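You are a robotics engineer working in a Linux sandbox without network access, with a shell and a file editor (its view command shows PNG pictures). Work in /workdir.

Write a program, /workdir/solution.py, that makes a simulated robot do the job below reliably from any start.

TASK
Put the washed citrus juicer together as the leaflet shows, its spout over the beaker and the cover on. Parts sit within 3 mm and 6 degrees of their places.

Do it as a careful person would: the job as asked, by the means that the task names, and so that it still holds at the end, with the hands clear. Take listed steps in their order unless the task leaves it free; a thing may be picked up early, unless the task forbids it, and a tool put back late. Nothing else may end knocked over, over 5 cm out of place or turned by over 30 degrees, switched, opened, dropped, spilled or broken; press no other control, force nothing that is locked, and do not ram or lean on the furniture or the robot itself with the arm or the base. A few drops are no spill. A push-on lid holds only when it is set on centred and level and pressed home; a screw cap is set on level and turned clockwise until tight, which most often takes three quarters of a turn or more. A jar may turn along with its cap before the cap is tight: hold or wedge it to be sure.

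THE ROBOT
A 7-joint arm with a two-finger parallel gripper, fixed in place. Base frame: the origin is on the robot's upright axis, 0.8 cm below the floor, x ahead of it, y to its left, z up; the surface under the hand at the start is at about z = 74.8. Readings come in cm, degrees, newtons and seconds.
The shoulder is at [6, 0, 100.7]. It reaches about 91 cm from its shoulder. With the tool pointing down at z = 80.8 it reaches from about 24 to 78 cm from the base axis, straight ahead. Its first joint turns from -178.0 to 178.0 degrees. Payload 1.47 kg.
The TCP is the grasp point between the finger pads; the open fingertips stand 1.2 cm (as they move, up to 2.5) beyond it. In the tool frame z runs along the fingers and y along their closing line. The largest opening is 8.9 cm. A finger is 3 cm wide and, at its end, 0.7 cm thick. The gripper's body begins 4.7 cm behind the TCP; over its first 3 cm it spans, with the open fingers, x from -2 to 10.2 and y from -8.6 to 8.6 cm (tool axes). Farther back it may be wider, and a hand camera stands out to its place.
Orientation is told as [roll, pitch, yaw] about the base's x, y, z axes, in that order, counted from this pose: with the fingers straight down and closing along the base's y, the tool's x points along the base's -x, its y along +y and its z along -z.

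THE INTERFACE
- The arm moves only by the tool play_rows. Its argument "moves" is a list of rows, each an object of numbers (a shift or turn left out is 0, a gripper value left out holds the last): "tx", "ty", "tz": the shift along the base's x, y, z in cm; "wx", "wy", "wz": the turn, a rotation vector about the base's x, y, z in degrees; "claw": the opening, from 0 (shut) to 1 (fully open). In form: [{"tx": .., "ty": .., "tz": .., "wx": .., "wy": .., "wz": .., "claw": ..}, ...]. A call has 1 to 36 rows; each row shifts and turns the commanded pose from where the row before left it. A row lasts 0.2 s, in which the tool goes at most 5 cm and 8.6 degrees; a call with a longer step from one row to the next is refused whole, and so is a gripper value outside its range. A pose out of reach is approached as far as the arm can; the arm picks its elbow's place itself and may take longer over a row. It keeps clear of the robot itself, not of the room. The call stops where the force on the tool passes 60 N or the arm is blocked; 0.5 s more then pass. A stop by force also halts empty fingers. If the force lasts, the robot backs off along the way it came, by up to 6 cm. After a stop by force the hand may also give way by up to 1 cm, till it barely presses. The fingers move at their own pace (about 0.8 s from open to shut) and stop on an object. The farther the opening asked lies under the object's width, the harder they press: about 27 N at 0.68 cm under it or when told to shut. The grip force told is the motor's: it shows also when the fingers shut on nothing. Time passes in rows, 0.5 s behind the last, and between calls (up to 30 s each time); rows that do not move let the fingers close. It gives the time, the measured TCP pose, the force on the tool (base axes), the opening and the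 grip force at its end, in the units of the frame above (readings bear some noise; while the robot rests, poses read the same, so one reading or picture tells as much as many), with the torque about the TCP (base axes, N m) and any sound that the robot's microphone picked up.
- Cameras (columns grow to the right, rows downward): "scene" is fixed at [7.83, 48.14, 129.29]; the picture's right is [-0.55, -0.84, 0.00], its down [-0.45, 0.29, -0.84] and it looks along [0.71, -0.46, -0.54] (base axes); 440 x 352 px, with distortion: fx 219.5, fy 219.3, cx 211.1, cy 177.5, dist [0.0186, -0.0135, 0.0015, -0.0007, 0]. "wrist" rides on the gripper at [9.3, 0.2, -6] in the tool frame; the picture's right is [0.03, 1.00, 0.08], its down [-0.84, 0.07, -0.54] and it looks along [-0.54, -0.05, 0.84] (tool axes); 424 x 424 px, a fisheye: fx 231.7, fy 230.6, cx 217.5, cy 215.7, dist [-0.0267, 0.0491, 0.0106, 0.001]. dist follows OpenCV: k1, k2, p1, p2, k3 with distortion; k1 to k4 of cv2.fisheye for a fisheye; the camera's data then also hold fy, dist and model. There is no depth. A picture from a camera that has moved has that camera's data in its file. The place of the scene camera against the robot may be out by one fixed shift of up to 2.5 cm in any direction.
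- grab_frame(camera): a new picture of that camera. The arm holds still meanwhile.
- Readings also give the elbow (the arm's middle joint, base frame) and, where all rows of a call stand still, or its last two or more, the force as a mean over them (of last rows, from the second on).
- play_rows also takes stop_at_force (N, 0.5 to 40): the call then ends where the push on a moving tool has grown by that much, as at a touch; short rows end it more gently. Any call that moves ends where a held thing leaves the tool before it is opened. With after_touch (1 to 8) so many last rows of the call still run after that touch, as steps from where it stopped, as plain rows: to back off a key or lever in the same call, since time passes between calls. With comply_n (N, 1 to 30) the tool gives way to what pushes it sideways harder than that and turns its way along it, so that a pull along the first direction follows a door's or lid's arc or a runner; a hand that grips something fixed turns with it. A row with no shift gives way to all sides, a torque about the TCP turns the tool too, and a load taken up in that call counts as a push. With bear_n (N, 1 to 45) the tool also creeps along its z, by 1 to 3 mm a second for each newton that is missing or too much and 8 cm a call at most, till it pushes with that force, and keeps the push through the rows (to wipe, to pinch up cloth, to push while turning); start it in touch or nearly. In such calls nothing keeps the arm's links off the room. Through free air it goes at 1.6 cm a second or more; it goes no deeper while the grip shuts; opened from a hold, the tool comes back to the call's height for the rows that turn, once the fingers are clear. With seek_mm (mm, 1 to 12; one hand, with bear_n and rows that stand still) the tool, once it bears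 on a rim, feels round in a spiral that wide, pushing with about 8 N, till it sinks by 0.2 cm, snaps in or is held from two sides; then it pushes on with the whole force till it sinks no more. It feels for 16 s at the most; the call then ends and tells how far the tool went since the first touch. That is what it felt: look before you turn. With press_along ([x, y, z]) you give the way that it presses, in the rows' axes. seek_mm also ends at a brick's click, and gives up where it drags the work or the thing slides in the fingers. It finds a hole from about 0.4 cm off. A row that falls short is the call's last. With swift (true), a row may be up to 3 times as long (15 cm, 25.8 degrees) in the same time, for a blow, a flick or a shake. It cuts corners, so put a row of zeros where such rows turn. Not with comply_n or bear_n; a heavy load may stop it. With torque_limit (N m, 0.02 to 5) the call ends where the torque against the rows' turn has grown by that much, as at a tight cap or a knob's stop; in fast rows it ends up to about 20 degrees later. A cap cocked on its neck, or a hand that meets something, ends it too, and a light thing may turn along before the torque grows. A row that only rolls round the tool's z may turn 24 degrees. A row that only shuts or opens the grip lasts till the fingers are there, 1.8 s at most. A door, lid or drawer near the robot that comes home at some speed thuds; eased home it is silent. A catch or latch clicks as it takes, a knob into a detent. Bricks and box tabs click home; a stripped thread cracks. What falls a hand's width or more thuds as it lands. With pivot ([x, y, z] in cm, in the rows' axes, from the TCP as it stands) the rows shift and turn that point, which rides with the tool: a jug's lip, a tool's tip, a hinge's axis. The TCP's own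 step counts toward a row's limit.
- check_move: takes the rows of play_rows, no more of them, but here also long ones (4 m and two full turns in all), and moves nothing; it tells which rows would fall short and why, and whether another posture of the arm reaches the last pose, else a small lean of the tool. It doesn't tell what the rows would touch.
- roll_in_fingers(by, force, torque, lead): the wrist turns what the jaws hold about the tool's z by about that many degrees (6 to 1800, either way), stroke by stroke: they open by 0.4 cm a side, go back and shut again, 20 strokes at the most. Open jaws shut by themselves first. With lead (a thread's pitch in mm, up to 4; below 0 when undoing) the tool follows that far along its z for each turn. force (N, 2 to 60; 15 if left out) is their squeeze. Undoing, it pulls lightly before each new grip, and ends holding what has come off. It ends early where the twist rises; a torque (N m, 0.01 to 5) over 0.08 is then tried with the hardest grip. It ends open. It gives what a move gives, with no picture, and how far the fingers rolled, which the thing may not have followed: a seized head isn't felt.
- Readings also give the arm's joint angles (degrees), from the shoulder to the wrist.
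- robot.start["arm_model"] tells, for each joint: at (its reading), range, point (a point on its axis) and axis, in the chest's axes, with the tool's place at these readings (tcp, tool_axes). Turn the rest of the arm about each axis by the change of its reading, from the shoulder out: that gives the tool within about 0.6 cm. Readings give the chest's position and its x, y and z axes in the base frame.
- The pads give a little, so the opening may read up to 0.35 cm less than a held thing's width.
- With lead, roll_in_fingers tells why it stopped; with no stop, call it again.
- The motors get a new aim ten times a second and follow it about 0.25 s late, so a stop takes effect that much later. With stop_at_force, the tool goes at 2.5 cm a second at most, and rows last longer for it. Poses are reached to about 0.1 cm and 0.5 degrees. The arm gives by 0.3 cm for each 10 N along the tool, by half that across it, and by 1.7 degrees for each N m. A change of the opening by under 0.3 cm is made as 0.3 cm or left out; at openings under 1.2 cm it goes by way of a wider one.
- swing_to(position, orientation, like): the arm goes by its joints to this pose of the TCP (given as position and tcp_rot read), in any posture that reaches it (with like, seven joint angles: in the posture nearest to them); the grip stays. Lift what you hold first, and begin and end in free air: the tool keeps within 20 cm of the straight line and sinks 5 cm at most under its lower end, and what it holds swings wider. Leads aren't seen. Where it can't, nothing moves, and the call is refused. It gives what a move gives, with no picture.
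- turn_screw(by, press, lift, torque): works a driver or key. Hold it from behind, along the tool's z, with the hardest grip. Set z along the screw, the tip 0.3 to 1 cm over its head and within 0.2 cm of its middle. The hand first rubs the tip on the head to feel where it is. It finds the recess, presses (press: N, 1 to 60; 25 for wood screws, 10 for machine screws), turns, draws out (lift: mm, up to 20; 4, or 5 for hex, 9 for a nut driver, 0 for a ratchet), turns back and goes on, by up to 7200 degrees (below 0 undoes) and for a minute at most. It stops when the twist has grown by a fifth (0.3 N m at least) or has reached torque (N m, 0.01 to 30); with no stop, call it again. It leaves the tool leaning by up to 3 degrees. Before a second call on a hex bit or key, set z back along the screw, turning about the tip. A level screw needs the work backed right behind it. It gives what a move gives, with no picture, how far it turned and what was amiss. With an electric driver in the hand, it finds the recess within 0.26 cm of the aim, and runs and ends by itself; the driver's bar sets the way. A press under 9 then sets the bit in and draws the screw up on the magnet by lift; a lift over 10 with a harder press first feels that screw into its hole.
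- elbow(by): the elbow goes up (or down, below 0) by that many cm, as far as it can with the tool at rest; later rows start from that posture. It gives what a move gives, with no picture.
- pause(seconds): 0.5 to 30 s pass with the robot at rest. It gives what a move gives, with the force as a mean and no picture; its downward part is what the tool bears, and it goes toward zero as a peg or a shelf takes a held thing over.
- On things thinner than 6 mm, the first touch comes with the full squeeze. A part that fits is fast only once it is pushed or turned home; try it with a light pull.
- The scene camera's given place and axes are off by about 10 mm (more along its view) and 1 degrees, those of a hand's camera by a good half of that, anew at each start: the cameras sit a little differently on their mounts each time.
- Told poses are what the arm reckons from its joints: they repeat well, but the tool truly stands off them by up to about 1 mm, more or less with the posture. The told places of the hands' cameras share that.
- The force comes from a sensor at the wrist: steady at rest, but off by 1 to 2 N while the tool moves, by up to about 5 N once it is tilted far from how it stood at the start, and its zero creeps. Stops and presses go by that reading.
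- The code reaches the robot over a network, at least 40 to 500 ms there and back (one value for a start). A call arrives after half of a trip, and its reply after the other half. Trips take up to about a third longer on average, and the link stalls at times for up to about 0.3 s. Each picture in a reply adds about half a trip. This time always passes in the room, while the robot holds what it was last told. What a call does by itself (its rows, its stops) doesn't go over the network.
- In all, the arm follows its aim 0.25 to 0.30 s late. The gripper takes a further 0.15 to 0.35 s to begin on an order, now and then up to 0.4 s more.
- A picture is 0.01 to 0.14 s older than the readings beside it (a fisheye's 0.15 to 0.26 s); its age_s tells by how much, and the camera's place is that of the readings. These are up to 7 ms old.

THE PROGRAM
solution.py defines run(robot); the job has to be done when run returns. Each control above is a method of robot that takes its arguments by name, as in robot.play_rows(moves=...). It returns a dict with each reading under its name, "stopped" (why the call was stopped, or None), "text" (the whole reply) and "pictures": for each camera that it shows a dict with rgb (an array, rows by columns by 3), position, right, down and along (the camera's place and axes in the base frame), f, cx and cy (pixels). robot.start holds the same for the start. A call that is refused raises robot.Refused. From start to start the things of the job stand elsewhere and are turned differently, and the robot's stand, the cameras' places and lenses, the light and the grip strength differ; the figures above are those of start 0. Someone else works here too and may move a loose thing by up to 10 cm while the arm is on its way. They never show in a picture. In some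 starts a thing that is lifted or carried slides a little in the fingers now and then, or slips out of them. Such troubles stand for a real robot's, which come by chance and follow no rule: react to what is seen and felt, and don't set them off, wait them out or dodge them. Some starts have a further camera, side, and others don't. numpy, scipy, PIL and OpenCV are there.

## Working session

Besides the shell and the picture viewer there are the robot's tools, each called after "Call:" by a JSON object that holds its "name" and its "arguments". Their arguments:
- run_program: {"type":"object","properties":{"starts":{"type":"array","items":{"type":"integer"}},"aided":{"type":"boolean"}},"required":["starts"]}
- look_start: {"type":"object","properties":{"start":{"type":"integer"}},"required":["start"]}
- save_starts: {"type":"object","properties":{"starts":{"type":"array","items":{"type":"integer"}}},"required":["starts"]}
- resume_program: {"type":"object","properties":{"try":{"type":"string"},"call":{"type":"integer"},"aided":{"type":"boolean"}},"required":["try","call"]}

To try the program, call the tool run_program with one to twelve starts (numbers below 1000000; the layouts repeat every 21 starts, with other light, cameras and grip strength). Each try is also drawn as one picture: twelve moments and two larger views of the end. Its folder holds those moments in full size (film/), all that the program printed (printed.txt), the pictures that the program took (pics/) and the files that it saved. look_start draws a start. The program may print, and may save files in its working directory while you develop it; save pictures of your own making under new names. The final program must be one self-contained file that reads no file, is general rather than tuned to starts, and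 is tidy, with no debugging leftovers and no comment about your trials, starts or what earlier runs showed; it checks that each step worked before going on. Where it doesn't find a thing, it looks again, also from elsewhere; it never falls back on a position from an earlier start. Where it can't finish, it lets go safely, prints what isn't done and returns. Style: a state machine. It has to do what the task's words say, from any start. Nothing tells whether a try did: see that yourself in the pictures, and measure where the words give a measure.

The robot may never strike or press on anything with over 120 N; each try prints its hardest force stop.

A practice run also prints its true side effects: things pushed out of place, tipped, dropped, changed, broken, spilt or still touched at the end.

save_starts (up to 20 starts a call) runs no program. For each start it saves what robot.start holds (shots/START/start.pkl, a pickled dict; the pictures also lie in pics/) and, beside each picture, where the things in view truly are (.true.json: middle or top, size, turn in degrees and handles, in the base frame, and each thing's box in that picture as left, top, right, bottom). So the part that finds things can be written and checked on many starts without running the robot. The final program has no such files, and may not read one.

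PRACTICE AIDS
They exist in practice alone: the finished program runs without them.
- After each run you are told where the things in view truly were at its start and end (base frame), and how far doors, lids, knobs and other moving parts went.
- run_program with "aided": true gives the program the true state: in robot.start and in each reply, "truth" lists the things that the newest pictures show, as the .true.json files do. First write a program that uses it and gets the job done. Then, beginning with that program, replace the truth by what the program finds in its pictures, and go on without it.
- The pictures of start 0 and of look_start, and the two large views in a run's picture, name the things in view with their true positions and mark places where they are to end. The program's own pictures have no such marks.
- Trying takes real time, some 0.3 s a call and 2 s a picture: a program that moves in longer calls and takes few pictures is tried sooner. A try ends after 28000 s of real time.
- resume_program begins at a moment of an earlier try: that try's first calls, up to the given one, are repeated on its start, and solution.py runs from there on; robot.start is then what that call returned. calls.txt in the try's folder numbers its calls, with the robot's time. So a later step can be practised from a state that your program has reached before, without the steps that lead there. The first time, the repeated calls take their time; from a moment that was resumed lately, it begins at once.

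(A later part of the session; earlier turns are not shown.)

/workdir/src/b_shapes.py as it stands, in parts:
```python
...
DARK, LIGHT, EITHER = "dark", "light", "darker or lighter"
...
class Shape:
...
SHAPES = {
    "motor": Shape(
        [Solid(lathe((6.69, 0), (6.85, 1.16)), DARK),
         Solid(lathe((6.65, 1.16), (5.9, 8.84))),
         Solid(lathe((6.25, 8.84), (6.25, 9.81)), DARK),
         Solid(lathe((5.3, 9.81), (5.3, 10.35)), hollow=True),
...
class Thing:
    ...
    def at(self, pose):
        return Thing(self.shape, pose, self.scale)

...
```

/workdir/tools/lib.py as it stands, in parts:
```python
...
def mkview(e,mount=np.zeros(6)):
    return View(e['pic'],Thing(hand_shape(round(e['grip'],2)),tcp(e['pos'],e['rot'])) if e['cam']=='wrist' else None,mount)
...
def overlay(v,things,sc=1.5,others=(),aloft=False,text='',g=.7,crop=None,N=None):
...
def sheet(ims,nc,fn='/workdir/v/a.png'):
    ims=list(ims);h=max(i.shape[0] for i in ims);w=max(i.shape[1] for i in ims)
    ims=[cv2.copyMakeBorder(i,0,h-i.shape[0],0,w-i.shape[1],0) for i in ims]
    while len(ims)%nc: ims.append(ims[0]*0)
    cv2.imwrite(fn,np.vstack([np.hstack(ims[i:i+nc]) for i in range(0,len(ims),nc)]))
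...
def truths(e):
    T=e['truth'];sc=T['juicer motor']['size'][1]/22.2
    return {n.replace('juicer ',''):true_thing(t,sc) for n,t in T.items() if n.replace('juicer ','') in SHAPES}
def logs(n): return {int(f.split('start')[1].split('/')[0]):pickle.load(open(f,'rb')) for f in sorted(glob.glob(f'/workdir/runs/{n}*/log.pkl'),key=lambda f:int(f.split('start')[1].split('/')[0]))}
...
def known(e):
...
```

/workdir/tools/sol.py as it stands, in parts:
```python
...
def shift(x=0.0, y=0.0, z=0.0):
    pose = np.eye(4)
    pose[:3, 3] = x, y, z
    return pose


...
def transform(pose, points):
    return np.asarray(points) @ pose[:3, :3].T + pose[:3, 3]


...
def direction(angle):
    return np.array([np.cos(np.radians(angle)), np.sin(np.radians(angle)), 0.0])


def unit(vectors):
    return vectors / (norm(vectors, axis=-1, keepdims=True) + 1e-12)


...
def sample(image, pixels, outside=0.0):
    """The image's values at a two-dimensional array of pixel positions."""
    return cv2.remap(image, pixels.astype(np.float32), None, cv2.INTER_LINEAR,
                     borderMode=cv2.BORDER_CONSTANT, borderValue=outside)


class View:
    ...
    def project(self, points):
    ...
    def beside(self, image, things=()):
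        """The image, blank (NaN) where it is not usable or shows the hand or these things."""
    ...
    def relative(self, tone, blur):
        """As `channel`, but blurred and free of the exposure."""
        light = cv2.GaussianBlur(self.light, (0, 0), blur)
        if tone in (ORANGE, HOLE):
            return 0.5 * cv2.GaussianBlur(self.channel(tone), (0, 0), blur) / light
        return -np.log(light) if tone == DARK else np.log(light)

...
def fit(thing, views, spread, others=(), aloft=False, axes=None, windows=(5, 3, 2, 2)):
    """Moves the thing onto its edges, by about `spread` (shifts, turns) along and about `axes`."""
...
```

```bash
cd /workdir && cat src/f_job.py; cat tools/dev.py
```

```text
# ---------------------------------------------------------------------------------------------
# The parts, in the leaflet's order; measures at nominal size
# ---------------------------------------------------------------------------------------------

@dataclass
class Grasp:
    pose: np.ndarray        # of the tool, in the part's frame
    width: float
    cost: float


@dataclass
class Hold:
    """A way to hold an upright part."""
    width: float            # between the pads
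    tips: float             # height of the fingertips above its foot
    pivot: float            # height at which tilted fingers cross its middle
    tilt: int = 20          # at most
    headings: range = range(0, 360, 15)     # of the camera's side, in the part's frame
    wall: float = 0.0       # radius of the wall, if it is pinched by that
    cost: float = 0.0

    def grasps(self, scale):
        for tilt, heading, side in product(range(0, self.tilt + 1, 10), self.headings,
                                           {self.wall, -self.wall}):
            slant = np.radians(tilt)
            depth = ((self.pivot - self.tips) * scale - 1.45 * np.sin(slant)) / np.cos(slant)
            pose = (turn(Z * heading) @ shift(0, side * scale, self.pivot * scale)
                    @ tool_axes(0, tilt) @ shift(z=depth - fingertip(self.width * scale)))
            yield Grasp(pose, self.width * scale, self.cost + 0.08 * tilt)


@dataclass
class Part:
    name: str
    base: str               # what it is lined up with
    seat: tuple             # y and z of its foot in the motor's frame
    entry: float            # how far above its seat it first meets what it fits
    period: float           # the turn after which it fits again; 0 if any turn fits
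    holds: list
    sink: float = 0.0       # how far it has to slide down by itself, beyond the fingers' reach
    play: float = 0.4       # how far it may seem off its place; a guided part cannot truly be


PARTS = [
    Part("drip pan", "motor", (-11.15, 0.68), 0.6, 90,
         [Hold(7.7, 0.72, 1.8, 20, range(0, 360, 90)),
          Hold(0.2, 0.72, 1.3, 20, range(0, 360, 90), wall=3.75, cost=7)]),
    Part("drip grid", "motor", (-11.15, 1.06), 1.4, 180,
         [Hold(7.0, 1.6, 3.0, 20, range(90, 360, 180)),
          Hold(0.27, 1.6, 2.2, 20, range(90, 360, 180), wall=3.35, cost=7)]),
    Part("juice beaker", "drip grid", (-11.15, 2.08), 1.8, 0, [Hold(5.2, 3.5, 5.5, 30)], play=0.18),
    Part("drive shaft", "motor", (0, 9.85), 1.4, 60, [Hold(SHAFT_FLATS, 5.1, 6.5, 30)]),
    Part("juice bowl", "motor", (0, 9.87), 1.4, 360, [Hold(0.3, 2.7, 3.9, 40, wall=5.95)]),
    Part("pulp strainer", "juice bowl", (0, 11.27), 3.6, 0, [Hold(0.3, 0.8, 1.4, wall=5.53)],
         sink=2.85),
    Part("small reamer", "drive shaft", (0, 14.77), 1.8, 60, [Hold(3.57, 0.22, 2.5)]),
    Part("large reamer", "small reamer", (0, 14.73), 2.0, 45, [Hold(5.43, 0.22, 2.5)]),
    Part("dust cover", "juice bowl", (0, 13.97), 0.9, 0, [Hold(2.28, 6.65, 8.4, 40)]),
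]
SEATS = {"motor": (0, 0), **{part.name: part.seat for part in PARTS}}


# ---------------------------------------------------------------------------------------------
# The job
# ---------------------------------------------------------------------------------------------

NOMINAL_TABLE = 74.5        # only a first guess for the search, which fits the height
TROUBLES_ALLOWED = 8        # for each part


class Job:
    """The state machine.  Each state is a method that returns the next one, or None at the end.

    find_motor > calibrate_camera > survey, then for each part
    approach > take > carry > fit_in > let_go > inspect, and at last withdraw.
    Any trouble leads to recover, and from there to find_part, find_juicer or put_back.
    """

    def __init__(self, robot):
        self.robot, self.arm = robot, Arm(robot)
        self.bench = Bench(self.arm, robot.start)
        self.troubles = 0
        self.motor_views = []
        self.places = []                    # where parts are looked for
        self.last_seen = None               # where the part in turn was
        self.taken_from = None              # its pose before it was lifted
        self.bumps = []                     # tool poses at which taking it failed
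        self.grasp, self.spin = None, 0
        self.opening = self.width = FULL_OPENING

    def run(self):
        state = self.find_motor
        while state:
            trace("STATE", state.__name__, self.part.name if self.left else "", tag=True)  # DEV
            try:
                state = state()
            except (Trouble, self.robot.Refused) as trouble:
                print(f"{state.__name__}: {trouble}")
                trace("TROUBLE", state.__name__, trouble)  # DEV
                self.troubles += 1
                state = self.recover if self.troubles <= TROUBLES_ALLOWED + 3 else None
        if self.left:
            print("Not done: " + ", ".join(part.name for part in self.left))
        else:
            print("The juicer is put together.")

    @property
    def left(self):
        return [part for part in PARTS if part.name not in self.bench.seated]

    @property
    def part(self):
        return self.left[0]

    @property
    def scale(self):
        return self.bench.motor.scale

    def seat(self, spin, above=0.0):
        """The part in turn where it belongs, or by a nominal height above that."""
        motor, base = self.bench.motor, self.bench.things[self.part.base]
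        off_centre = origin(base.pose) - transform(motor.frame, (0, *SEATS[self.part.base]))
        place = (np.r_[0, self.part.seat] + Z * above) * self.scale
        pose = shift(*off_centre[:2]) @ motor.pose @ shift(*place) @ turn(Z * spin)
        return Thing(SHAPES[self.part.name], pose, self.scale)

    def best_spin(self, grasp, width):
        """The least awkward of the turns at which the part fits, after its awkwardness."""
        def awkwardness(spin):
            thing, name = self.seat(spin, self.part.sink + 0.3), self.part.name
            tightness = self.bench.tightness(thing.pose @ grasp, width, name)[0]
            if np.isinf(tightness):
                return np.inf
            return tightness + self.bench.strain(thing.pose @ grasp, thing, name)

        return min((awkwardness(spin), spin) for spin in range(0, 360, self.part.period or 30))

    def search_missing(self, views, place):
        for part in sorted(self.left, key=lambda part: -SHAPES[part.name].girth):
            if part.name not in self.bench.things:
                self.bench.search(part.name, views, place)

    def watch_load(self):
        """Takes a picture, and makes sure by it and by the opening that the part is held."""
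        view = self.bench.look()
        if self.arm.opening < self.width - 0.45 or not self.bench.track_load(view):
            raise Trouble(f"the {self.part.name} has slipped")
        return view

    # States: finding things

    def find_motor(self):
        """Gets a rough idea of the motor's place; each new try looks from somewhere else."""
        bench = self.bench
        if self.troubles:
            place = bench.kinematics.shoulder + 55 * direction(wrap(35 * self.troubles - 35, 110))
            views = [bench.look_at(np.r_[place[:2], NOMINAL_TABLE], 0, 20, 42),
                     View(self.robot.grab_frame(camera="scene")["pictures"]["scene"])]
        else:
            pictures = self.robot.start["pictures"]
            views = [View(pictures["wrist"], self.arm.hand), View(pictures["scene"])]
        score, motor = max((bench.search_motor(view, NOMINAL_TABLE) for view in views), key=first)
        trace("motor", round(score, 2), thing=("motor", motor))  # DEV
        if score < SHAPES["motor"].check:
            raise Trouble("the motor is not to be seen")
        bench.things["motor"] = motor
        return self.calibrate_camera

    def calibrate_camera(self):
        bench = self.bench
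        views = [bench.look_at(bench.motor.middle, *vantage)
                 for vantage in ((125, 0, 26), (0, 5, 32), (-125, 0, 24))]
        mount = rough_mount(views)
        for view in views:
            view.set_mount(mount)
        motor = home_in(bench.motor, views, 4.5, 0.5, turns=range(0, 360, 10), rise=2)
        motor, mount = calibrate(motor, views, mount, (10, 7, 5, 4, 3, 2, 2, 2))
        trace("calibrate", mount, [round(support(motor, [view]), 2) for view in views], thing=("motor", motor))  # DEV
        if min(support(motor, [view]) for view in views) < motor.shape.proof:
            raise Trouble("the motor is not where it seemed to be")
        bench.things["motor"], bench.mount, self.motor_views = motor, mount, views
        return self.survey

    def survey(self):
        """Finds the parts and their trays on both sides of the motor."""
        bench, shoulder = self.bench, self.bench.kinematics.shoulder
        azimuth = bearing(bench.motor.middle - shoulder)
        places = [shoulder + distance * direction(azimuth + side) for distance, side in
                  ((65, 27), (65, -27), (55, 0), (45, 45), (45, -45))]
        sights = [bench.look_over(place) for place in places[:2]]
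        views = [view for view in sum(sights, []) if support(bench.motor, [view]) > 0.5]
        bench.things["motor"], bench.mount = calibrate(bench.motor, self.motor_views + views,
                                                       bench.mount, (3, 2, 2, 2))
        trace("calibrate", bench.mount, len(views), bench.motor.scale, thing=("motor", bench.motor))  # DEV
        trays = []
        for place, views in zip(places, sights):
            for view in views:
                view.set_mount(bench.mount)
            known = list(bench.things)
            self.search_missing(views, place)
            if len(bench.others(*known)) > 1:
                trays.append(search_tray(views, bench.others(*known), bench.table))
        bench.trays, self.places = trays, places
        bench.explored = np.vstack([shoulder] + [thing.corners for thing in bench.things.values()])
        return self.find_part

    def find_part(self):
        """Looks for missing parts, first where one was last seen and then all over the table."""
        bench = self.bench
        for place in ([] if self.last_seen is None else [self.last_seen]) + self.places:
            if all(part.name in bench.things for part in self.left):
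                break
            views = bench.look_over(place, 15 * ((1 + self.troubles) % 3))
            bench.forget_moved(views)
            self.search_missing(views, place)
        if self.part.name not in bench.things:
            self.troubles += 2
            raise Trouble(f"the {self.part.name} is not to be seen")
        return self.approach

    def find_juicer(self):
        """Finds the juicer again after it was moved."""
        bench = self.bench
        views, others = [], bench.others("motor", *bench.seated)
        for vantage in ((110, 0, 30), (0, 10, 34), (-110, 0, 30)):
            views.append(bench.look_at(bench.motor.middle, *vantage))
            others += [bench.held] if bench.load else []
        seen = home_in(bench.juicer, views, 12, 0.5, others, span(40, 8), rise=0, aloft=True)
        trace("refound", round(support(seen, views, others, True), 2), thing=("motor", seen))  # DEV
        if support(seen, views, others, aloft=True) < seen.shape.check:
            raise Trouble("the juicer is not to be seen")
        bench.move_juicer(seen.pose)
        return self.carry if bench.load else self.find_part

    # States: one part

    def approach(self):
        """Chooses a grasp that suits both the part's place and its seat, and goes above it."""
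        bench, part = self.bench, self.part
        self.last_seen = bench.things[part.name].middle
        if part.name == "juice bowl":
            bench.track_part(part.name, bench.look_down_on(bench.things[part.name]))
        thing, picks = bench.things[part.name], []
        for grasp in (grasp for hold in part.holds for grasp in hold.grasps(self.scale)):
            pose = thing.pose @ grasp.pose
            cost, opening = bench.tightness(pose, grasp.width, part.name)
            if np.isfinite(cost):
                bumps = sum(norm(origin(pose) - origin(bump)) < 2 and abs(pose[:, 1] @ bump[:, 1]) > 0.9
                            for bump in self.bumps)
                picks.append((cost + grasp.cost + 15 * bumps + bench.strain(pose, thing, part.name),
                              grasp, opening))
        least = np.inf
        for cost, grasp, opening in sorted(picks, key=first):
            if cost >= least:
                break
            cost += self.best_spin(grasp.pose, grasp.width)[0]
            if cost < least:
                least, self.grasp, self.opening = cost, grasp, opening
        if np.isinf(least):
            raise Trouble(f"there is no way to take the {part.name}")
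        trace("plan", part.name, round(least, 1), "tilt", round(180 - lean(self.grasp.pose)), "width", round(self.grasp.width, 1), self.opening)  # DEV
        bench.travel(thing.pose @ self.grasp.pose)
        view = bench.look()
        if not self.aim_at_part(view) or bench.forget_moved([view]):
            raise Trouble("things are not as they seemed")
        self.arm.open_to(self.opening)
        return self.take

    def aim_at_part(self, view):
        """Follows the part with the chosen grasp; tells whether that still holds."""
        bench, name = self.bench, self.part.name
        before = bench.things[name].pose
        bench.track_part(name, view)
        turned = yaw(inv(before) @ bench.things[name].pose)
        if name not in SQUARE:
            self.grasp = replace(self.grasp, pose=turn(Z * -turned) @ self.grasp.pose)
        return self.part.period < 360 or abs(turned) < 8

    def lower_to_part(self, height):
        """Goes down to that height above the grasp; gives the part as it is seen from there."""
        bench, name = self.bench, self.part.name
        pose = bench.things[name].pose @ self.grasp.pose
        if not bench.descend(shift(z=height) @ pose):
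            self.bumps.append(pose)
            raise Trouble(f"the hand met something at the {name}")
        if not self.aim_at_part(bench.look()):
            raise Trouble(f"the {name} is not turned as it seemed")
        return bench.things[name]

    def take(self):
        arm, bench, name = self.arm, self.bench, self.part.name
        thing = bench.things[name]
        thing = self.lower_to_part(thing.top + 1 - bench.underside(thing.pose @ self.grasp.pose))
        if norm(self.lower_to_part(0).middle - thing.middle) > 0.45:
            raise Trouble(f"the {name} has moved")
        if name == "drive shaft":
            thing = self.square_to_flats(thing)
        arm.open_to(self.grasp.width - 0.7)
        if arm.squeeze < 5 or abs(arm.opening - self.grasp.width) > 0.35:
            self.bumps.append(arm.pose)
            raise Trouble(f"the fingers did not close on the {name}")
        hold = inv(arm.pose) @ thing.pose
        hold[1, 3] = inv(self.grasp.pose)[1, 3]
        bench.load, self.width = bench.things.pop(name).at(hold), arm.opening
        self.taken_from = thing.pose
        trace("width", name, round(arm.opening - self.grasp.width, 2))  # DEV
        return self.carry

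    def square_to_flats(self, shaft):
        """Gauges the shaft's hexagon from three sides, and turns the fingers onto two flats."""
        arm, start, widths = self.arm, self.arm.aim, []

        def turn_fingers(angle):
            if not arm.feel(shaft.pose @ turn(Z * angle) @ inv(shaft.pose) @ start):
                raise Trouble("the hand met something at the drive shaft")

        probes, flats = np.array([0, 20, -20]), span(30, 0.5)
        for angle in probes:
            turn_fingers(angle)
            arm.open_to(0.3)
            widths.append(arm.opening)
            arm.open_to(2.5)
        expected = (SHAFT_FLATS * self.scale / np.cos(np.pi / 6)
                    * np.cos(np.radians(30 - abs(wrap(probes - flats[:, None], 60)))))
        turn_fingers(flats[(expected - widths).std(axis=1).argmin()])
        return shaft.at(shaft.pose @ turn(Z * bearing((inv(shaft.pose) @ arm.pose)[:3, 1])))

    def carry(self):
        bench, part = self.bench, self.part
        bench.rise()
        self.watch_load()
        awkwardness, self.spin = self.best_spin(inv(bench.load.pose), self.grasp.width)
        if np.isinf(awkwardness):
            raise Trouble(f"the {part.name} cannot be set down as it is held")
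        bench.travel(self.seat(self.spin).pose @ inv(bench.load.pose))
        if not bench.track_juicer(self.watch_load(), bench.held):
            raise Trouble("the juicer is not where it was")
        if not bench.descend(self.seat(self.spin, part.entry + 1).pose @ inv(bench.load.pose)):
            raise Trouble(f"the {part.name} met something on its way down")
        return self.fit_in

    def fit_in(self):
        """Lowers the part until it bears; if that is too early, feels round for its seat."""
        arm, bench, part = self.arm, self.bench, self.part
        bench.track_juicer(self.watch_load(), bench.held)
        home = self.seat(self.spin, part.sink).foot

        def gap():
            held = bench.held
            return held.pose[2, 3] + held.shape.girth * np.sin(np.radians(lean(held.pose))) / 2 - home

        for offset in [np.zeros(3)] + [0.25 * direction(angle) for angle in (90, 210, 330)]:
            clear = self.seat(self.spin, part.entry + 0.35).pose @ shift(*offset) @ inv(bench.load.pose)
            arm.move(shift(z=max(clear[2, 3] - arm.aim[2, 3], 0)) @ arm.aim, clear, stride=0.5)
            for seeking in (False, True):
                if seeking:
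                    arm.seek()
                depth = bench.held.pose[2, 3] - home + (0 if part.sink else 0.8)
                arm.feel(shift(z=-depth) @ arm.aim, stride=0.15, force=3)
                self.watch_load()
                trace("gap", part.name, round(gap(), 2), offset, seeking, thing=(part.name, bench.held), rel=part)  # DEV
                if gap() < 0.3:
                    return self.let_go
        raise Trouble(f"the {part.name} does not go home")

    def let_go(self):
        self.release()
        return self.inspect

    def release(self):
        arm, bench = self.arm, self.bench
        arm.open_to(arm.opening + 1)
        bench.things[self.part.name], self.last_seen = bench.held, bench.held.middle
        bench.load = None
        bench.rise()
        arm.open_to(FULL_OPENING)

    def inspect(self):
        """Checks that the part sits in its place, from more sides if one view leaves a doubt."""
        bench, part = self.bench, self.part
        bench.things.pop(part.name)
        views = [bench.look()]
        bench.track_juicer(views[0], self.seat(self.spin))
        seat, others = self.seat(self.spin), bench.others()
        bench.things[part.name] = seat
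        if part.name == "juice bowl":
            views.append(bench.look_down_on(seat))
        for side in (70, -70, None):
            seen = best_turn(seat, views, others, aloft=True) if part.name == "juice bowl" else seat
            seen = fit(seen, views, [0.3, 0.3, 0, 0, 0, 3], others, aloft=True, windows=(3, 2, 2, 2))
            off = inv(seat.pose) @ seen.pose
            there = support(seen, views, others, aloft=True) > seen.shape.check
            trace("placed", part.name, len(views), round(support(seen, views, others, True), 2), origin(off)[:2], round(yaw(off), 1), round(turn_evidence(seen, views, others, True)), thing=(part.name, seen), rel=part)  # DEV
            if there and norm(origin(off)) < part.play and abs(yaw(off)) < 4.5:
                bench.things[part.name] = seat.at(halfway(seat.pose, seen.pose))
                bench.seated.append(part.name)
                self.troubles, self.bumps, self.last_seen = 0, [], None
                return self.find_part if self.left else self.withdraw
            if side:
                views.append(bench.look_at(seat.middle, side, 15, 21))
        bench.things[part.name], bench.sightings[part.name] = seen, views
        if not there:
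            bench.things.pop(part.name)
        raise Trouble(f"the {part.name} does not sit in its place")

    def withdraw(self):
        self.bench.rise(headroom=10)

    # States: after a trouble

    def recover(self):
        arm, bench = self.arm, self.bench
        giving_up = self.troubles > TROUBLES_ALLOWED
        if not self.places:
            return None if giving_up else self.find_motor
        if bench.load:
            seen = bench.track_load(bench.look())
            felt = arm.opening > self.width - 0.45
            if felt and seen and self.troubles % 3 and not giving_up:
                return self.find_juicer
            if felt and (seen or self.width > 0.6):
                return self.put_back
            self.last_seen, bench.load = bench.held.middle, None
        arm.open_to(max(arm.opening, self.opening))
        bench.rise()
        arm.open_to(FULL_OPENING)
        if giving_up or not self.left:
            return self.withdraw
        bench.forget_moved([bench.look()])
        return self.find_part

    def put_back(self):
        """Sets the part down where it was taken from, to look at it and grasp it anew."""
        bench = self.bench
        pose = self.taken_from @ inv(bench.load.pose)
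        bench.travel(pose)
        if bench.descend(shift(z=1) @ pose):
            self.arm.feel(shift(z=-0.5) @ pose, stride=0.15, force=3)
        self.release()
        bench.things.pop(self.part.name)
        self.bumps.append(pose)
        return self.withdraw if self.troubles > TROUBLES_ALLOWED else self.find_part


def run(robot):
    Job(robot).run()


# ---- development only ----
import pickle, time, traceback
np.set_printoptions(suppress=True,precision=2,linewidth=200,legacy='1.25')
OUT=open('trace.txt','w');TAG=[''];LAST=[None]
def true_pose(n):
    T=SPY.truth;t=T.get('juicer motor' if n=='motor' else n)
    if not t or 'juicer motor' not in T:return None,None
    s=T['juicer motor']['size'][1]/22.2
    return shift(t['centre'][0],t['centre'][1],t['foot_top_z'][0])@turn(Z*t['yaw'])@shift(0,s*{'motor':4.3,'juice bowl':1.92}.get(n,0)),t
def trace(*a,thing=None,tag=False,rel=None):
    if tag:TAG[0]=' '.join(a[1:])
    if thing and thing[1]:
        n,th=thing;n=n or JOB.part.name;P,t=true_pose(n)
        if SPY.log:SPY.log[-1].setdefault('est',[]).append((a[0],n,th.pose))
        if P is not None:
            per={'drive shaft':60,'small reamer':60}.get(n,th.shape.period)
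            d=origin(th.pose)-origin(P)
            a+=('| err',d,'tool',(d@JOB.arm.pose[:3,:3])[:2],'yaw %.1f'%(wrap(yaw(th.pose)-yaw(P),per) if per else 0),'tilt %.0f/%s'%(lean(th.pose),t['tilt']))
        else:a+=('| at',origin(th.pose),'yaw %.1f lean %.1f'%(yaw(th.pose),lean(th.pose)))
    if rel and true_pose(rel.name)[0] is not None:
        M,t=true_pose('motor');P=inv(M)@true_pose(rel.name)[0];sc=t['size'][1]/22.2
        a+=('| TRUE rel',origin(P)/sc,'yaw %.1f'%wrap(yaw(P),rel.period or 360))
    print(*a,file=OUT,flush=True)
class Spy:
    def __init__(s,r):
        s._r=r;s.start=r.start;s.Refused=r.Refused;s.log=[];s.truth={};s.n=0;s._u(r.start)
    def _u(s,r):
        if 'position' in r:s.last=r
        for x in r.get('truth') or []: s.truth[x['name']]=x
        for c,p in (r.get('pictures') or {}).items():
            e=dict(tag='%d %s'%(s.n,TAG[0]),cam=c,pic=p,pos=s.last['position'],rot=s.last['tcp_rot'],grip=s.last['grip_width'],truth=dict(s.truth))
            if s.n:
                b=JOB.bench;e.update(mount=b.mount,things={n:(t.pose,t.scale) for n,t in b.things.items()},seated=list(b.seated),load=b.load.pose if b.load else None)
            s.log.append(e)
        return r
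    def __getattr__(s,k):
        def f(**kw):
            s.n+=1;r=s._u(getattr(s._r,k)(**kw))
            if k=='grab_frame':trace('      #%d pic %d'%(s.n,len(s.log)-1))
            elif k!='check_move':
                x={a:b for a,b in r.items() if a not in s.start and 'joints allow' not in a and 'stop' not in a and 'mean' not in a}
                if k!='pause' or x:trace('      #%d %s t%.0f'%(s.n,k[:5],r['time']),r['position'],r['tcp_rot'],'F',r['contact_force'],'T',r['torque'],'w',r['grip_width'],r['gripper_force'],'q',[round(x) for x in r['joint angles']],(r['stopped'] or '').replace('the force on the tool changed by as much as was asked','TOUCH')[:60],x or '')
            return r
        return f
def run(robot):
    global SPY,JOB
    SPY=Spy(robot)
    try:JOB=Job(SPY);JOB.run()
    finally:
        pickle.dump(SPY.log,open('log.pkl','wb'));trace('calls',SPY.n,'pics',len(SPY.log),'cpu',time.process_time())
```

```bash
cd /workdir && cat tools/lib.py tools/ev.py tools/r6.py tools/k1.py tools/tr.sh tools/tp.sh tools/sh.py; ls; ls tries | tail -20
```

```text
import sys,pickle,json,glob,time,os
sys.path.insert(0,'/workdir/tools')
src=''.join(open(f).read() for f in sorted(glob.glob('/workdir/src/[a-z]_*.py')))
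open('/workdir/tools/sol.py','w').write(src.rstrip()+'\n')
from sol import *
np.set_printoptions(suppress=True,precision=2,linewidth=200)
def tcp(pos,rot):
    T=shift(*pos);T[:3,:3]=Rotation.from_euler('xyz',rot,degrees=True).as_matrix()@np.diag([-1.,1,-1]);return T
def true_thing(t,s):
    n=t['name'].replace('juicer ','');sh=SHAPES[n]
    T=shift(t['centre'][0],t['centre'][1],t['foot_top_z'][0])@turn(Z*t['yaw'])@shift(0,s*{'motor':4.3,'juice bowl':1.92}.get(n,0))
    return Thing(sh,T,s)
def mkview(e,mount=np.zeros(6)):
    return View(e['pic'],Thing(hand_shape(round(e['grip'],2)),tcp(e['pos'],e['rot'])) if e['cam']=='wrist' else None,mount)
def load(n): return pickle.load(open(glob.glob(f'/workdir/runs/{n}*/log.pkl')[0],'rb'))
def overlay(v,things,sc=1.5,others=(),aloft=False,text='',g=.7,crop=None,N=None):
    im=(255*(v.rgb[:,:,::-1]/255.)**g).astype(np.uint8)
    o=np.zeros(2);size=(int(im.shape[1]*sc),int(im.shape[0]*sc))
    if crop is not None:
        uv=v.project(crop.corners);lo=np.maximum(uv.min(0),0);hi=np.minimum(uv.max(0),424);w=max((hi-lo).max()*1.25,40);o=(lo+hi)/2-w/2;sc=N/w;size=(N,N)
    im=cv2.warpAffine(im,np.array([[sc,0,-o[0]*sc],[0,sc,-o[1]*sc]]),size,flags=cv2.INTER_CUBIC)
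    for t in things:
        for e in find_edges(t,[v],3,[x for x in others if x is not t],aloft):
            for p,w,off in zip((v.project(transform(t.frame,e.points))-o)*sc,e.strength,e.offsets):
                cv2.circle(im,(int(round(p[0])),int(round(p[1]))),1 if sc>1.2 else 0,(0,255,0) if w>.5 and abs(off)<1.3 else (0,0,255),-1)
    if v.hand: im=im[::-1,::-1].copy()
    cv2.putText(im,text,(4,16),0,.5,(0,255,255),1);return im
def sheet(ims,nc,fn='/workdir/v/a.png'):
    ims=list(ims);h=max(i.shape[0] for i in ims);w=max(i.shape[1] for i in ims)
    ims=[cv2.copyMakeBorder(i,0,h-i.shape[0],0,w-i.shape[1],0) for i in ims]
    while len(ims)%nc: ims.append(ims[0]*0)
    cv2.imwrite(fn,np.vstack([np.hstack(ims[i:i+nc]) for i in range(0,len(ims),nc)]))
def shot(s):
    d=pickle.load(open(f'/workdir/shots/{s}/start.pkl','rb'))
    T={t['name']:t for c in d['pictures'] for t in json.load(open(f'/workdir/shots/{s}/pics/000_{c}.true.json'))['things']}
    sc=T['juicer motor']['size'][1]/22.2
    return d,{n.replace('juicer ',''):true_thing(t,sc) for n,t in T.items() if n.replace('juicer ','') in SHAPES}
def truths(e):
    T=e['truth'];sc=T['juicer motor']['size'][1]/22.2
    return {n.replace('juicer ',''):true_thing(t,sc) for n,t in T.items() if n.replace('juicer ','') in SHAPES}
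def logs(n): return {int(f.split('start')[1].split('/')[0]):pickle.load(open(f,'rb')) for f in sorted(glob.glob(f'/workdir/runs/{n}*/log.pkl'),key=lambda f:int(f.split('start')[1].split('/')[0]))}
def trace(*a,**k): pass
import sol;sol.trace=trace
def known(e):
    T={n:Thing(SHAPES[n],*a) for n,a in e.get('things',{}).items()}
    if T:
        for k,n,p in e.get('est',[]):
            if k!='search':T[n]=Thing(SHAPES[n],p,T['motor'].scale)
        if e['load'] is not None:
            n=[p.name for p in PARTS if p.name not in e['seated']][0];T[n]=Thing(SHAPES[n],tcp(e['pos'],e['rot'])@e['load'],T['motor'].scale)
    return T
"""ev.py RUN : last true pose of each part against the motor, and troubles"""
from lib import *
import re
for r in sys.argv[1:]:
  for d in sorted(glob.glob(f'/workdir/runs/{r}_*'),key=lambda f:int(f.split('start')[1])):
    tr=open(d+'/trace.txt').read().split('\n');P={}
    for l in tr:
        m=re.match(r'placed (\w+ \w+) (\d) ([\d.]+).*TRUE rel \[(.*)\] yaw (.*)',l)
        if m:P[m[1]]=(np.array(m[4].split(),float),float(m[5]),m[2],m[3])
    o=[]
    for p in PARTS:
        if p.name not in P:o.append(p.name+' MISSING');continue
        e=P[p.name][0]-np.r_[0,p.seat];y=P[p.name][1] if p.period else 0
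        if norm(e)>.24 or abs(y)>2.5 or P[p.name][2]>'12'[p.name=='juice bowl']:o.append('%s %s yaw %d views %s'%(p.name,e,y,P[p.name][2]))
    if 'juice beaker' in P:o.insert(0,'beaker %.2f/%.2f'%(norm(P['juice beaker'][0][:2]-[0,-11.15]),norm((P['juice beaker'][0]-P['drip grid'][0])[:2])))
    print(d.split('/')[-1],'; '.join(o),'| seeks',[l.split()[2] for l in tr if l.startswith('gap') and 'True' in l],tr[-2])
    for l in tr:
        if l.startswith(('TROUBLE','moved')):print('     ',l[:130])
        if 'left the tool' in l or 'thud' in l:print('      SLIP',l[:50],l[-60:])
"""mean edge offsets (cm) per piece at the true pose"""
from lib import *
n=sys.argv[1];R={}
for r in sys.argv[2:]:
  for s,L in logs(r).items():
    for e in L:
        if not e['tag'].endswith(n) or e['cam']!='wrist' or e['truth'][n]['tilt']>0:continue
        v=mkview(e,e['mount']);T=truths(e);K=known(e);t=Thing(SHAPES[n],T[n].pose,K['motor'].scale);oth=[u for k,u in T.items() if k!=n]
        t=t.at(shift(z=K['motor'].foot-T['motor'].foot)@t.pose)
        t=fit(t,[v],[.1,.1,0,0,0,1],oth,True,windows=(2,2))
        d=norm(t.middle-v.eye);k='held' if e['load'] is not None else 'near' if d<18 else 'far'
        for i,p in enumerate(t.shape.pieces):
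            if not p.tone:continue
            u=Thing(Shape([q if q is p else replace(q,tone='') for q in t.shape.pieces]),t.pose,t.scale)
            for g in find_edges(u,[v],3,oth,True):
                w=g.strength;cm=g.offsets*norm(transform(t.frame,g.points)-v.eye,axis=1)/231
                R.setdefault((i,k),[]).append([len(w),w@cm/(w.sum()+1e-6),w@abs(g.offsets)/(w.sum()+1e-6),w.mean(),w@g.nearness/len(w),np.median(g.contrast)])
for k,a in sorted(R.items()):print(k,len(a),'n,cm,|px|,str,sup,contrast',np.median(a,0).round(3))
from lib import *
for s in sorted(map(int,os.listdir('/workdir/shots'))):
    try:d,T=shot(s)
    except Exception as e: print(s,e);continue
    k=Kinematics(d);m=T['motor'];p=transform(m.frame,(0,-11.15,.7));o=k.outward(p)
    print(s,'sh',k.shoulder,'scale %.3f'%m.scale,'table %.1f'%m.foot,'axis r %.1f'%norm(k.outward(origin(m.pose))),'pan r %.1f'%norm(o),'tongue dir %.0f'%wrap(yaw(m.pose)-90-bearing(o)),'| far',{n[-4:]:round(float(norm(k.outward(origin(t.pose))))) for n,t in T.items() if norm(k.outward(origin(t.pose)))>68})
for z in (77,78,82,86,90):
  for tilt in (0,5,10,20):
    print(z,tilt,[max(r for r in np.arange(60,90,.2) if k.elbow_up(shift(k.shoulder[0]+r,k.shoulder[1],z)@tool_axes(0,tilt),b) is not None).round(1).item() for b in (44,35,30,25,15)],end='   ')
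  print()
print(k.limits)
# tr.sh RUN : brief traces
for d in /workdir/runs/$1*; do echo "== $d"; grep -v "^      \|^search\|^STATE" $d/trace.txt | grep -E "${2:-.}" | cut -c1-${3:-170}; done
# tp.sh RUN_start from to : trace with picture numbers
grep -v "^         off\|^search" /workdir/runs/$1/trace.txt | grep -v "^      #[0-9]* [ps][lw].*\] *$" | sed -n "/${2:-.}/,/${3:-NEVER}/p" | sed 's/ q \[[^]]*\]//; s/; the commanded.*//' | cut -c1-165 | tr '\n' '~' | sed 's/ *#[0-9]* pic \([0-9]*\)~/[\1] /g' | tr '~' '\n'
"""sh.py RUN_start N ncols idx[:name[:raw]] ..."""
from lib import *
ims=[];L=None;N=int(sys.argv[1]);nc=int(sys.argv[2])
for a in sys.argv[3:]:
    if '_' in a and a[0].isdigit() and ':' not in a: r,s=a.split('_');L=pickle.load(open(f'/workdir/runs/{r}_start{s}/log.pkl','rb'));continue
    p=a.split(':');e=L[int(p[0])];v=mkview(e,e.get('mount',np.zeros(6)));T=known(e)
    c=[t for n,t in T.items() if len(p)>1 and p[1] and p[1] in n]
    ims.append(overlay(v,[] if len(p)>2 else (c or list(T.values())),N/424,list(T.values()),True,p[0]+' '+e['tag'],g=float(p[2]) if len(p)>2 and p[2] else .7,crop=c[0] if c else None,N=N))
sheet(ims,nc)
__pycache__
pics
runs
shots
solution.py
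src
src_021
start0
tools
vls: cannot access 'tries': No such file or directory
```

```bash
cd /workdir && export OMP_NUM_THREADS=1; python tools/k1.py | cut -c1-170; python tools/r6.py "dust cover" 024 028; nproc
```

```text
0 sh [  6.01   0.01 100.71] scale 1.000 table 74.8 axis r 46.1 pan r 35.0 tongue dir -173 | far {'bowl': 71, 'over': 72}
1 sh [  6.    -0.01 100.7 ] scale 1.000 table 73.2 axis r 54.8 pan r 44.1 tongue dir -161 | far {'over': 74}
2 sh [  6.    -0.01 100.69] scale 1.045 table 74.5 axis r 53.2 pan r 64.7 tongue dir -6 | far {'bowl': 72, 'over': 70}
3 sh [  5.97   0.01 100.71] scale 1.054 table 75.0 axis r 41.6 pan r 32.0 tongue dir -139 | far {'over': 75}
4 sh [  5.97  -0.01 100.7 ] scale 0.995 table 73.7 axis r 51.7 pan r 46.3 tongue dir 113 | far {'bowl': 73, 'over': 71}
5 sh [  6.     0.01 100.69] scale 0.995 table 73.5 axis r 46.3 pan r 49.0 tongue dir 69 | far {'bowl': 70, 'over': 75}
6 sh [  5.99  -0.02 100.71] scale 1.027 table 74.3 axis r 46.0 pan r 54.0 tongue dir -41 | far {'bowl': 75, 'over': 71}
7 sh [  6.02  -0.01 100.69] scale 0.991 table 74.7 axis r 42.7 pan r 51.2 tongue dir -36 | far {'aker': 70, 'iner': 71, 'over': 81}
8 sh [  5.99  -0.01 100.7 ] scale 1.054 table 74.4 axis r 64.0 pan r 75.7 tongue dir -6 | far {'aker': 69, 'bowl': 78, 'iner': 70, 'amer': 68, 'over': 79}
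9 sh [  5.99  -0.01 100.7 ] scale 1.054 table 73.9 axis r 52.5 pan r 62.9 tongue dir 25 | far {'bowl': 79, 'over': 71}
10 sh [  6.    0.  100.7] scale 1.009 table 74.4 axis r 59.6 pan r 61.4 tongue dir -75 | far {'bowl': 76, 'over': 73}
11 sh [  6.01  -0.02 100.7 ] scale 1.000 table 73.1 axis r 52.4 pan r 44.3 tongue dir -132 | far {'aker': 71, 'over': 80}
12 sh [  5.98  -0.   100.71] scale 1.018 table 73.9 axis r 67.7 pan r 57.7 tongue dir -150 | far {'aker': 70, 'bowl': 72, 'iner': 69, 'over': 78}
13 sh [  6.     0.01 100.7 ] scale 1.090 table 73.3 axis r 46.2 pan r 58.3 tongue dir -2 | far {'iner': 68, 'amer': 72, 'over': 80}
14 sh [  6.01  -0.02 100.7 ] scale 1.054 table 74.2 axis r 54.4 pan r 63.8 tongue dir 33 | far {'bowl': 72, 'iner': 69, 'amer': 71, 'over': 80}
15 sh [  5.98   0.01 100.72] scale 1.000 table 73.0 axis r 53.6 pan r 44.1 tongue dir 145 | far {'bowl': 81, 'amer': 71, 'over': 77}
16 sh [  5.99   0.   100.7 ] scale 1.068 table 73.4 axis r 60.4 pan r 63.4 tongue dir -70 | far {'bowl': 71, 'over': 70}
17 sh [  6.     0.   100.71] scale 1.032 table 73.4 axis r 58.5 pan r 57.2 tongue dir -91 | far {'bowl': 78, 'amer': 69}
18 sh [  6.02   0.   100.69] scale 0.991 table 74.5 axis r 49.3 pan r 48.9 tongue dir 85 | far {'over': 71}
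19 sh [  6.     0.   100.68] scale 1.054 table 73.9 axis r 51.7 pan r 44.1 tongue dir -125 | far {'bowl': 75, 'over': 73}
21 sh [  6.01   0.01 100.71] scale 1.000 table 74.8 axis r 46.1 pan r 35.0 tongue dir -173 | far {'bowl': 71, 'over': 72}
22 sh [  6.     0.01 100.71] scale 1.000 table 73.2 axis r 54.8 pan r 44.1 tongue dir -161 | far {'over': 74}
23 sh [  6.01   0.   100.69] scale 1.045 table 74.5 axis r 53.2 pan r 64.7 tongue dir -6 | far {'bowl': 72, 'over': 70}
24 sh [  5.99   0.01 100.7 ] scale 1.054 table 75.0 axis r 41.6 pan r 32.0 tongue dir -139 | far {'over': 75}
25 sh [  6.01  -0.01 100.72] scale 0.995 table 73.7 axis r 51.6 pan r 46.3 tongue dir 113 | far {'bowl': 73, 'over': 71}
26 sh [  5.97  -0.01 100.69] scale 0.995 table 73.5 axis r 46.3 pan r 49.1 tongue dir 69 | far {'bowl': 70, 'over': 75}
27 sh [  6.02   0.01 100.71] scale 1.027 table 74.3 axis r 46.0 pan r 54.0 tongue dir -41 | far {'bowl': 75, 'over': 71}
28 sh [  6.01  -0.01 100.68] scale 0.991 table 74.7 axis r 42.7 pan r 51.2 tongue dir -36 | far {'aker': 70, 'iner': 71, 'over': 81}
29 sh [  6.     0.01 100.71] scale 1.054 table 74.4 axis r 64.0 pan r 75.7 tongue dir -6 | far {'aker': 69, 'bowl': 78, 'iner': 70, 'amer': 68, 'over': 79}
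30 sh [  6.01  -0.01 100.69] scale 1.054 table 73.9 axis r 52.5 pan r 62.9 tongue dir 25 | far {'bowl': 79, 'over': 71}
31 sh [  5.99  -0.01 100.7 ] scale 1.009 table 74.4 axis r 59.6 pan r 61.5 tongue dir -75 | far {'bowl': 76, 'over': 73}
32 sh [  6.    -0.01 100.69] scale 1.000 table 73.1 axis r 52.5 pan r 44.3 tongue dir -132 | far {'aker': 71, 'over': 80}
33 sh [  6.01  -0.01 100.71] scale 1.018 table 73.9 axis r 67.7 pan r 57.7 tongue dir -150 | far {'aker': 70, 'bowl': 72, 'iner': 69, 'over': 78}
34 sh [  6.02   0.   100.72] scale 1.090 table 73.3 axis r 46.2 pan r 58.3 tongue dir -2 | far {'iner': 68, 'amer': 72, 'over': 80}
35 sh [  5.98  -0.01 100.72] scale 1.054 table 74.2 axis r 54.4 pan r 63.8 tongue dir 33 | far {'bowl': 72, 'iner': 69, 'amer': 71, 'over': 80}
36 sh [  5.99  -0.01 100.7 ] scale 1.000 table 73.0 axis r 53.6 pan r 44.1 tongue dir 145 | far {'bowl': 81, 'amer': 71, 'over': 77}
37 sh [  6.     0.   100.71] scale 1.068 table 73.4 axis r 60.4 pan r 63.4 tongue dir -70 | far {'bowl': 71, 'over': 70}
38 sh [  5.99  -0.   100.7 ] scale 1.032 table 73.4 axis r 58.5 pan r 57.2 tongue dir -91 | far {'bowl': 78, 'amer': 69}
39 sh [  6.     0.01 100.7 ] scale 0.991 table 74.5 axis r 49.3 pan r 49.0 tongue dir 85 | far {'over': 71}
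40 sh [  6.03   0.02 100.69] scale 1.054 table 73.9 axis r 51.7 pan r 44.0 tongue dir -125 | far {'bowl': 75, 'over': 73}
77 0 [71.4, 72.0, 72.2, 72.4, 72.4]   77 5 [73.4, 74.2, 74.4, 74.6, 74.6]   77 10 [75.4, 76.2, 76.4, 76.6, 76.6]   77 20 [79.2, 80.0, 80.2, 80.4, 80.4]   
78 0 [71.2, 72.0, 72.2, 72.4, 72.4]   78 5 [73.4, 74.2, 74.4, 74.6, 74.6]   78 10 [75.4, 76.2, 76.4, 76.6, 76.6]   78 20 [79.2, 80.0, 80.2, 80.4, 80.4]   
82 0 [71.0, 71.8, 72.0, 72.2, 72.2]   82 5 [73.2, 74.0, 74.2, 74.4, 74.4]   82 10 [75.4, 76.2, 76.4, 76.4, 76.4]   82 20 [79.2, 80.0, 80.2, 80.4, 80.4]   
86 0 [70.6, 71.2, 71.6, 71.6, 71.6]   86 5 [72.8, 73.6, 73.8, 73.8, 74.0]   86 10 [75.0, 75.8, 76.0, 76.0, 76.0]   86 20 [79.0, 79.8, 80.0, 80.2, 80.2]   
90 0 [69.8, 70.6, 70.8, 71.0, 71.0]   90 5 [72.0, 72.8, 73.0, 73.2, 73.2]   90 10 [74.2, 75.0, 75.2, 75.4, 75.4]   90 20 [78.6, 79.2, 79.6, 79.6, 79.6]   
[[-175.  175.]
 [-116.  118.]
 [-175.  175.]
 [  -3.  181.]
 [-175.  175.]
 [ -95.  178.]
 [-175.  175.]]
(0, 'far') 25 n,cm,|px|,str,sup,contrast [25.   -0.01  0.16  1.    1.    0.34]
(0, 'held') 57 n,cm,|px|,str,sup,contrast [35.   -0.    0.44  1.    0.97  0.45]
(0, 'near') 35 n,cm,|px|,str,sup,contrast [50.   -0.    0.32  1.    0.99  0.42]
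(1, 'far') 25 n,cm,|px|,str,sup,contrast [100.    -0.02   1.23   0.81   0.5    0.06]
(1, 'held') 57 n,cm,|px|,str,sup,contrast [153.    -0.02   1.23   0.86   0.56   0.06]
(1, 'near') 35 n,cm,|px|,str,sup,contrast [149.     0.01   1.34   0.8    0.44   0.06]
(2, 'far') 25 n,cm,|px|,str,sup,contrast [74.   -0.03  0.53  0.78  0.64  0.05]
(2, 'held') 57 n,cm,|px|,str,sup,contrast [86.   -0.02  0.84  0.8   0.62  0.06]
(2, 'near') 35 n,cm,|px|,str,sup,contrast [83.   -0.01  0.27  0.8   0.76  0.07]
(3, 'far') 10 n,cm,|px|,str,sup,contrast [95.    0.06  1.05  0.89  0.6   0.06]
(3, 'held') 57 n,cm,|px|,str,sup,contrast [91.    0.06  1.89  0.86  0.26  0.06]
(3, 'near') 35 n,cm,|px|,str,sup,contrast [82.    0.07  1.45  0.78  0.36  0.05]
1
```

View /workdir/start0/pics/000_scene.png

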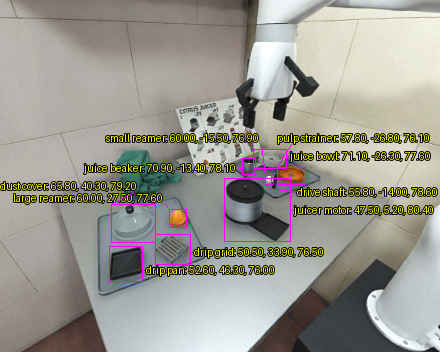

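```bash
cd /workdir && export OMP_NUM_THREADS=1; cat > tools/cv.py <<'E'
from lib import *
ims=[]
for s in (2,13,15):
    L=logs('028_start%d'%s)[s]
    es=[e for e in L if e['tag'].endswith('dust cover') and e['cam']=='wrist']
    print([e['tag'] for e in es])
    for e in (es[2],es[3],es[-2]):
        v=mkview(e,e['mount']);T=truths(e);K=known(e);n='dust cover';t=Thing(SHAPES[n],T[n].pose,K['motor'].scale)
        ims.append(overlay(v,[t] if s==13 else [],1,list(T.values()),True,e['tag'],g=1.))
sheet(ims,3)
E
python tools/cv.py
```

```text
['299 approach dust cover', '303 take dust cover', '306 take dust cover', '310 carry dust cover', '313 carry dust cover', '316 fit_in dust cover', '320 fit_in dust cover', '325 inspect dust cover']
['309 approach dust cover', '313 take dust cover', '316 take dust cover', '320 carry dust cover', '323 carry dust cover', '326 fit_in dust cover', '330 fit_in dust cover', '335 inspect dust cover']
['282 approach dust cover', '286 take dust cover', '289 take dust cover', '293 carry dust cover', '296 carry dust cover', '299 fit_in dust cover', '303 fit_in dust cover', '307 fit_in dust cover', '312 inspect dust cover']
```

View /workdir/v/a.png

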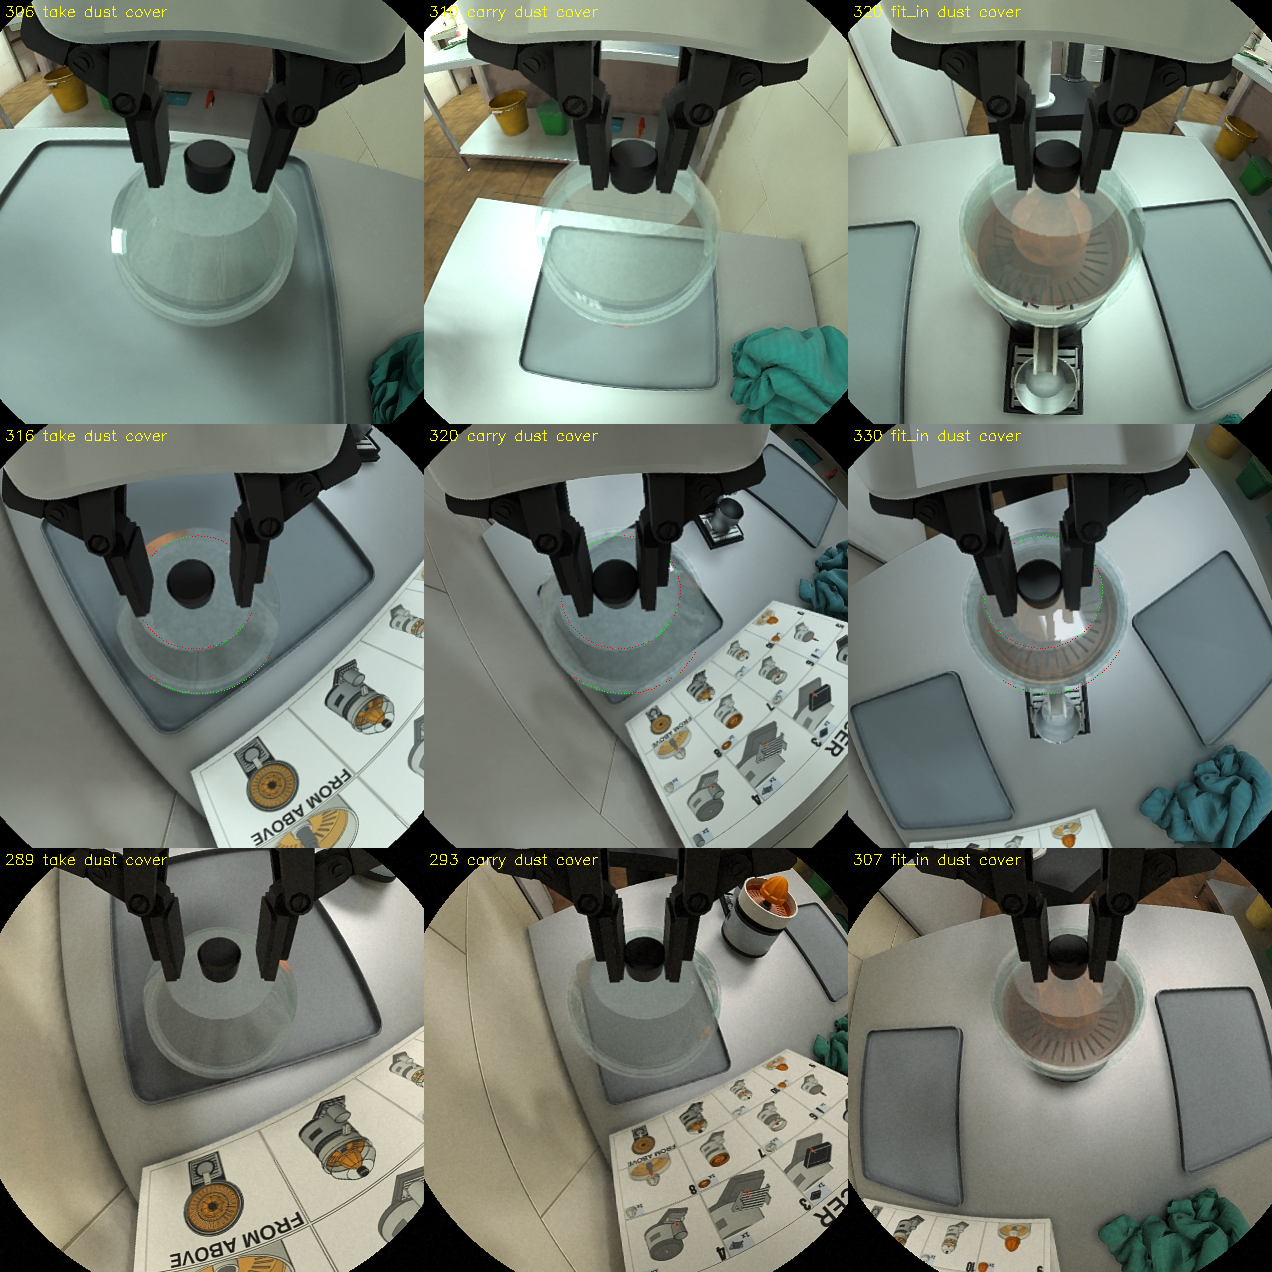

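```bash
cd /workdir && export OMP_NUM_THREADS=1; cat > tools/cv2_.py <<'E'
from lib import *
n='dust cover';D=[]
base=Shape(SHAPES[n].pieces[:3])
for r in ('024','028'):
  for s,L in logs(r).items():
    for e in L:
        if not e['tag'].endswith(n) or e['cam']!='wrist' or e['truth'][n]['tilt']>0:continue
        v=mkview(e,e['mount']);T=truths(e);K=known(e);t=Thing(base,T[n].pose,K['motor'].scale);oth=[u for k,u in T.items() if k!=n]
        t=t.at(shift(z=K['motor'].foot-T['motor'].foot)@t.pose)
        t=fit(t,[v],[.1,.1,0,0,0,1],oth,True,windows=(2,2))
        d=norm(t.middle-v.eye);k='held' if e['load'] is not None else 'near' if d<18 else 'far'
        D.append((k,t,v,v.beside(v.relative(LIGHT,.7))))
ims=[]
rs=np.arange(0.5,7.2,.03);zs=np.arange(-.5,8.4,.03)
for kk in ('held','near','far',None):
    acc=np.zeros((len(zs),len(rs)));cnt=acc*0+1
    for k,t,v,im in D:
        if kk and k!=kk:continue
        for a in range(0,360,20):
            w=direction(a);P=rs[None,:,None]*w+zs[:,None,None]*Z
            px=v.project(transform(t.frame,P));tang=unit(v.project(transform(t.frame,P+.01*direction(a+90)))-px);nn=tang[...,::-1]*[1,-1]
            sg=np.sign(((v.project(transform(t.frame,P+.01*w))-px)*nn).sum(-1))[...,None];nn=nn*sg
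            d=sample(im,px-nn,np.nan)-sample(im,px+nn,np.nan)
            acc+=np.nan_to_num(np.tanh(d/.1));cnt+=np.isfinite(d)
    m=acc/cnt
    for sg in (1,-1):
        pk=(sg*m==maximum_filter(sg*m,15))&(sg*m>.2)
        print(kk,sg,sorted([(round(m[i,j],2).item(),round(rs[j],2).item(),round(zs[i],2).item()) for i,j in zip(*np.nonzero(pk))],key=lambda x:-abs(x[0]))[:6])
    ims.append(cv2.cvtColor(np.clip(128+200*m[::-1],0,255).astype(np.uint8),cv2.COLOR_GRAY2BGR))
sheet(ims,4)
E
time python tools/cv2_.py
```

```text
held 1 [(0.45, 3.47, 6.25)]
held -1 [(-0.91, 1.22, 7.78), (-0.57, 1.22, 6.46), (-0.44, 5.75, 3.04), (-0.24, 5.63, 0.1), (-0.23, 5.72, 0.94), (-0.22, 5.6, -0.5)]
near 1 [(0.43, 3.41, 5.95), (0.42, 3.47, 6.25), (0.28, 6.65, 0.85), (0.28, 0.98, 7.72)]
near -1 [(-0.82, 1.28, 7.6), (-0.61, 1.19, 6.28), (-0.4, 5.66, 0.7), (-0.23, 5.75, 3.01), (-0.22, 5.9, 2.44)]
far 1 [(0.5, 3.44, 6.01), (0.37, 0.89, 7.54)]
far -1 [(-0.98, 1.31, 7.36), (-0.47, 5.78, 0.58), (-0.32, 5.75, 2.95)]
None 1 [(0.45, 3.47, 6.25), (0.43, 3.41, 5.95), (0.2, 0.92, 7.75)]
None -1 [(-0.85, 1.22, 7.78), (-0.62, 1.25, 6.55), (-0.35, 5.75, 2.98), (-0.32, 5.69, 0.88)]
real	0m51.874s
user	0m50.884s
sys	0m0.964s
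```

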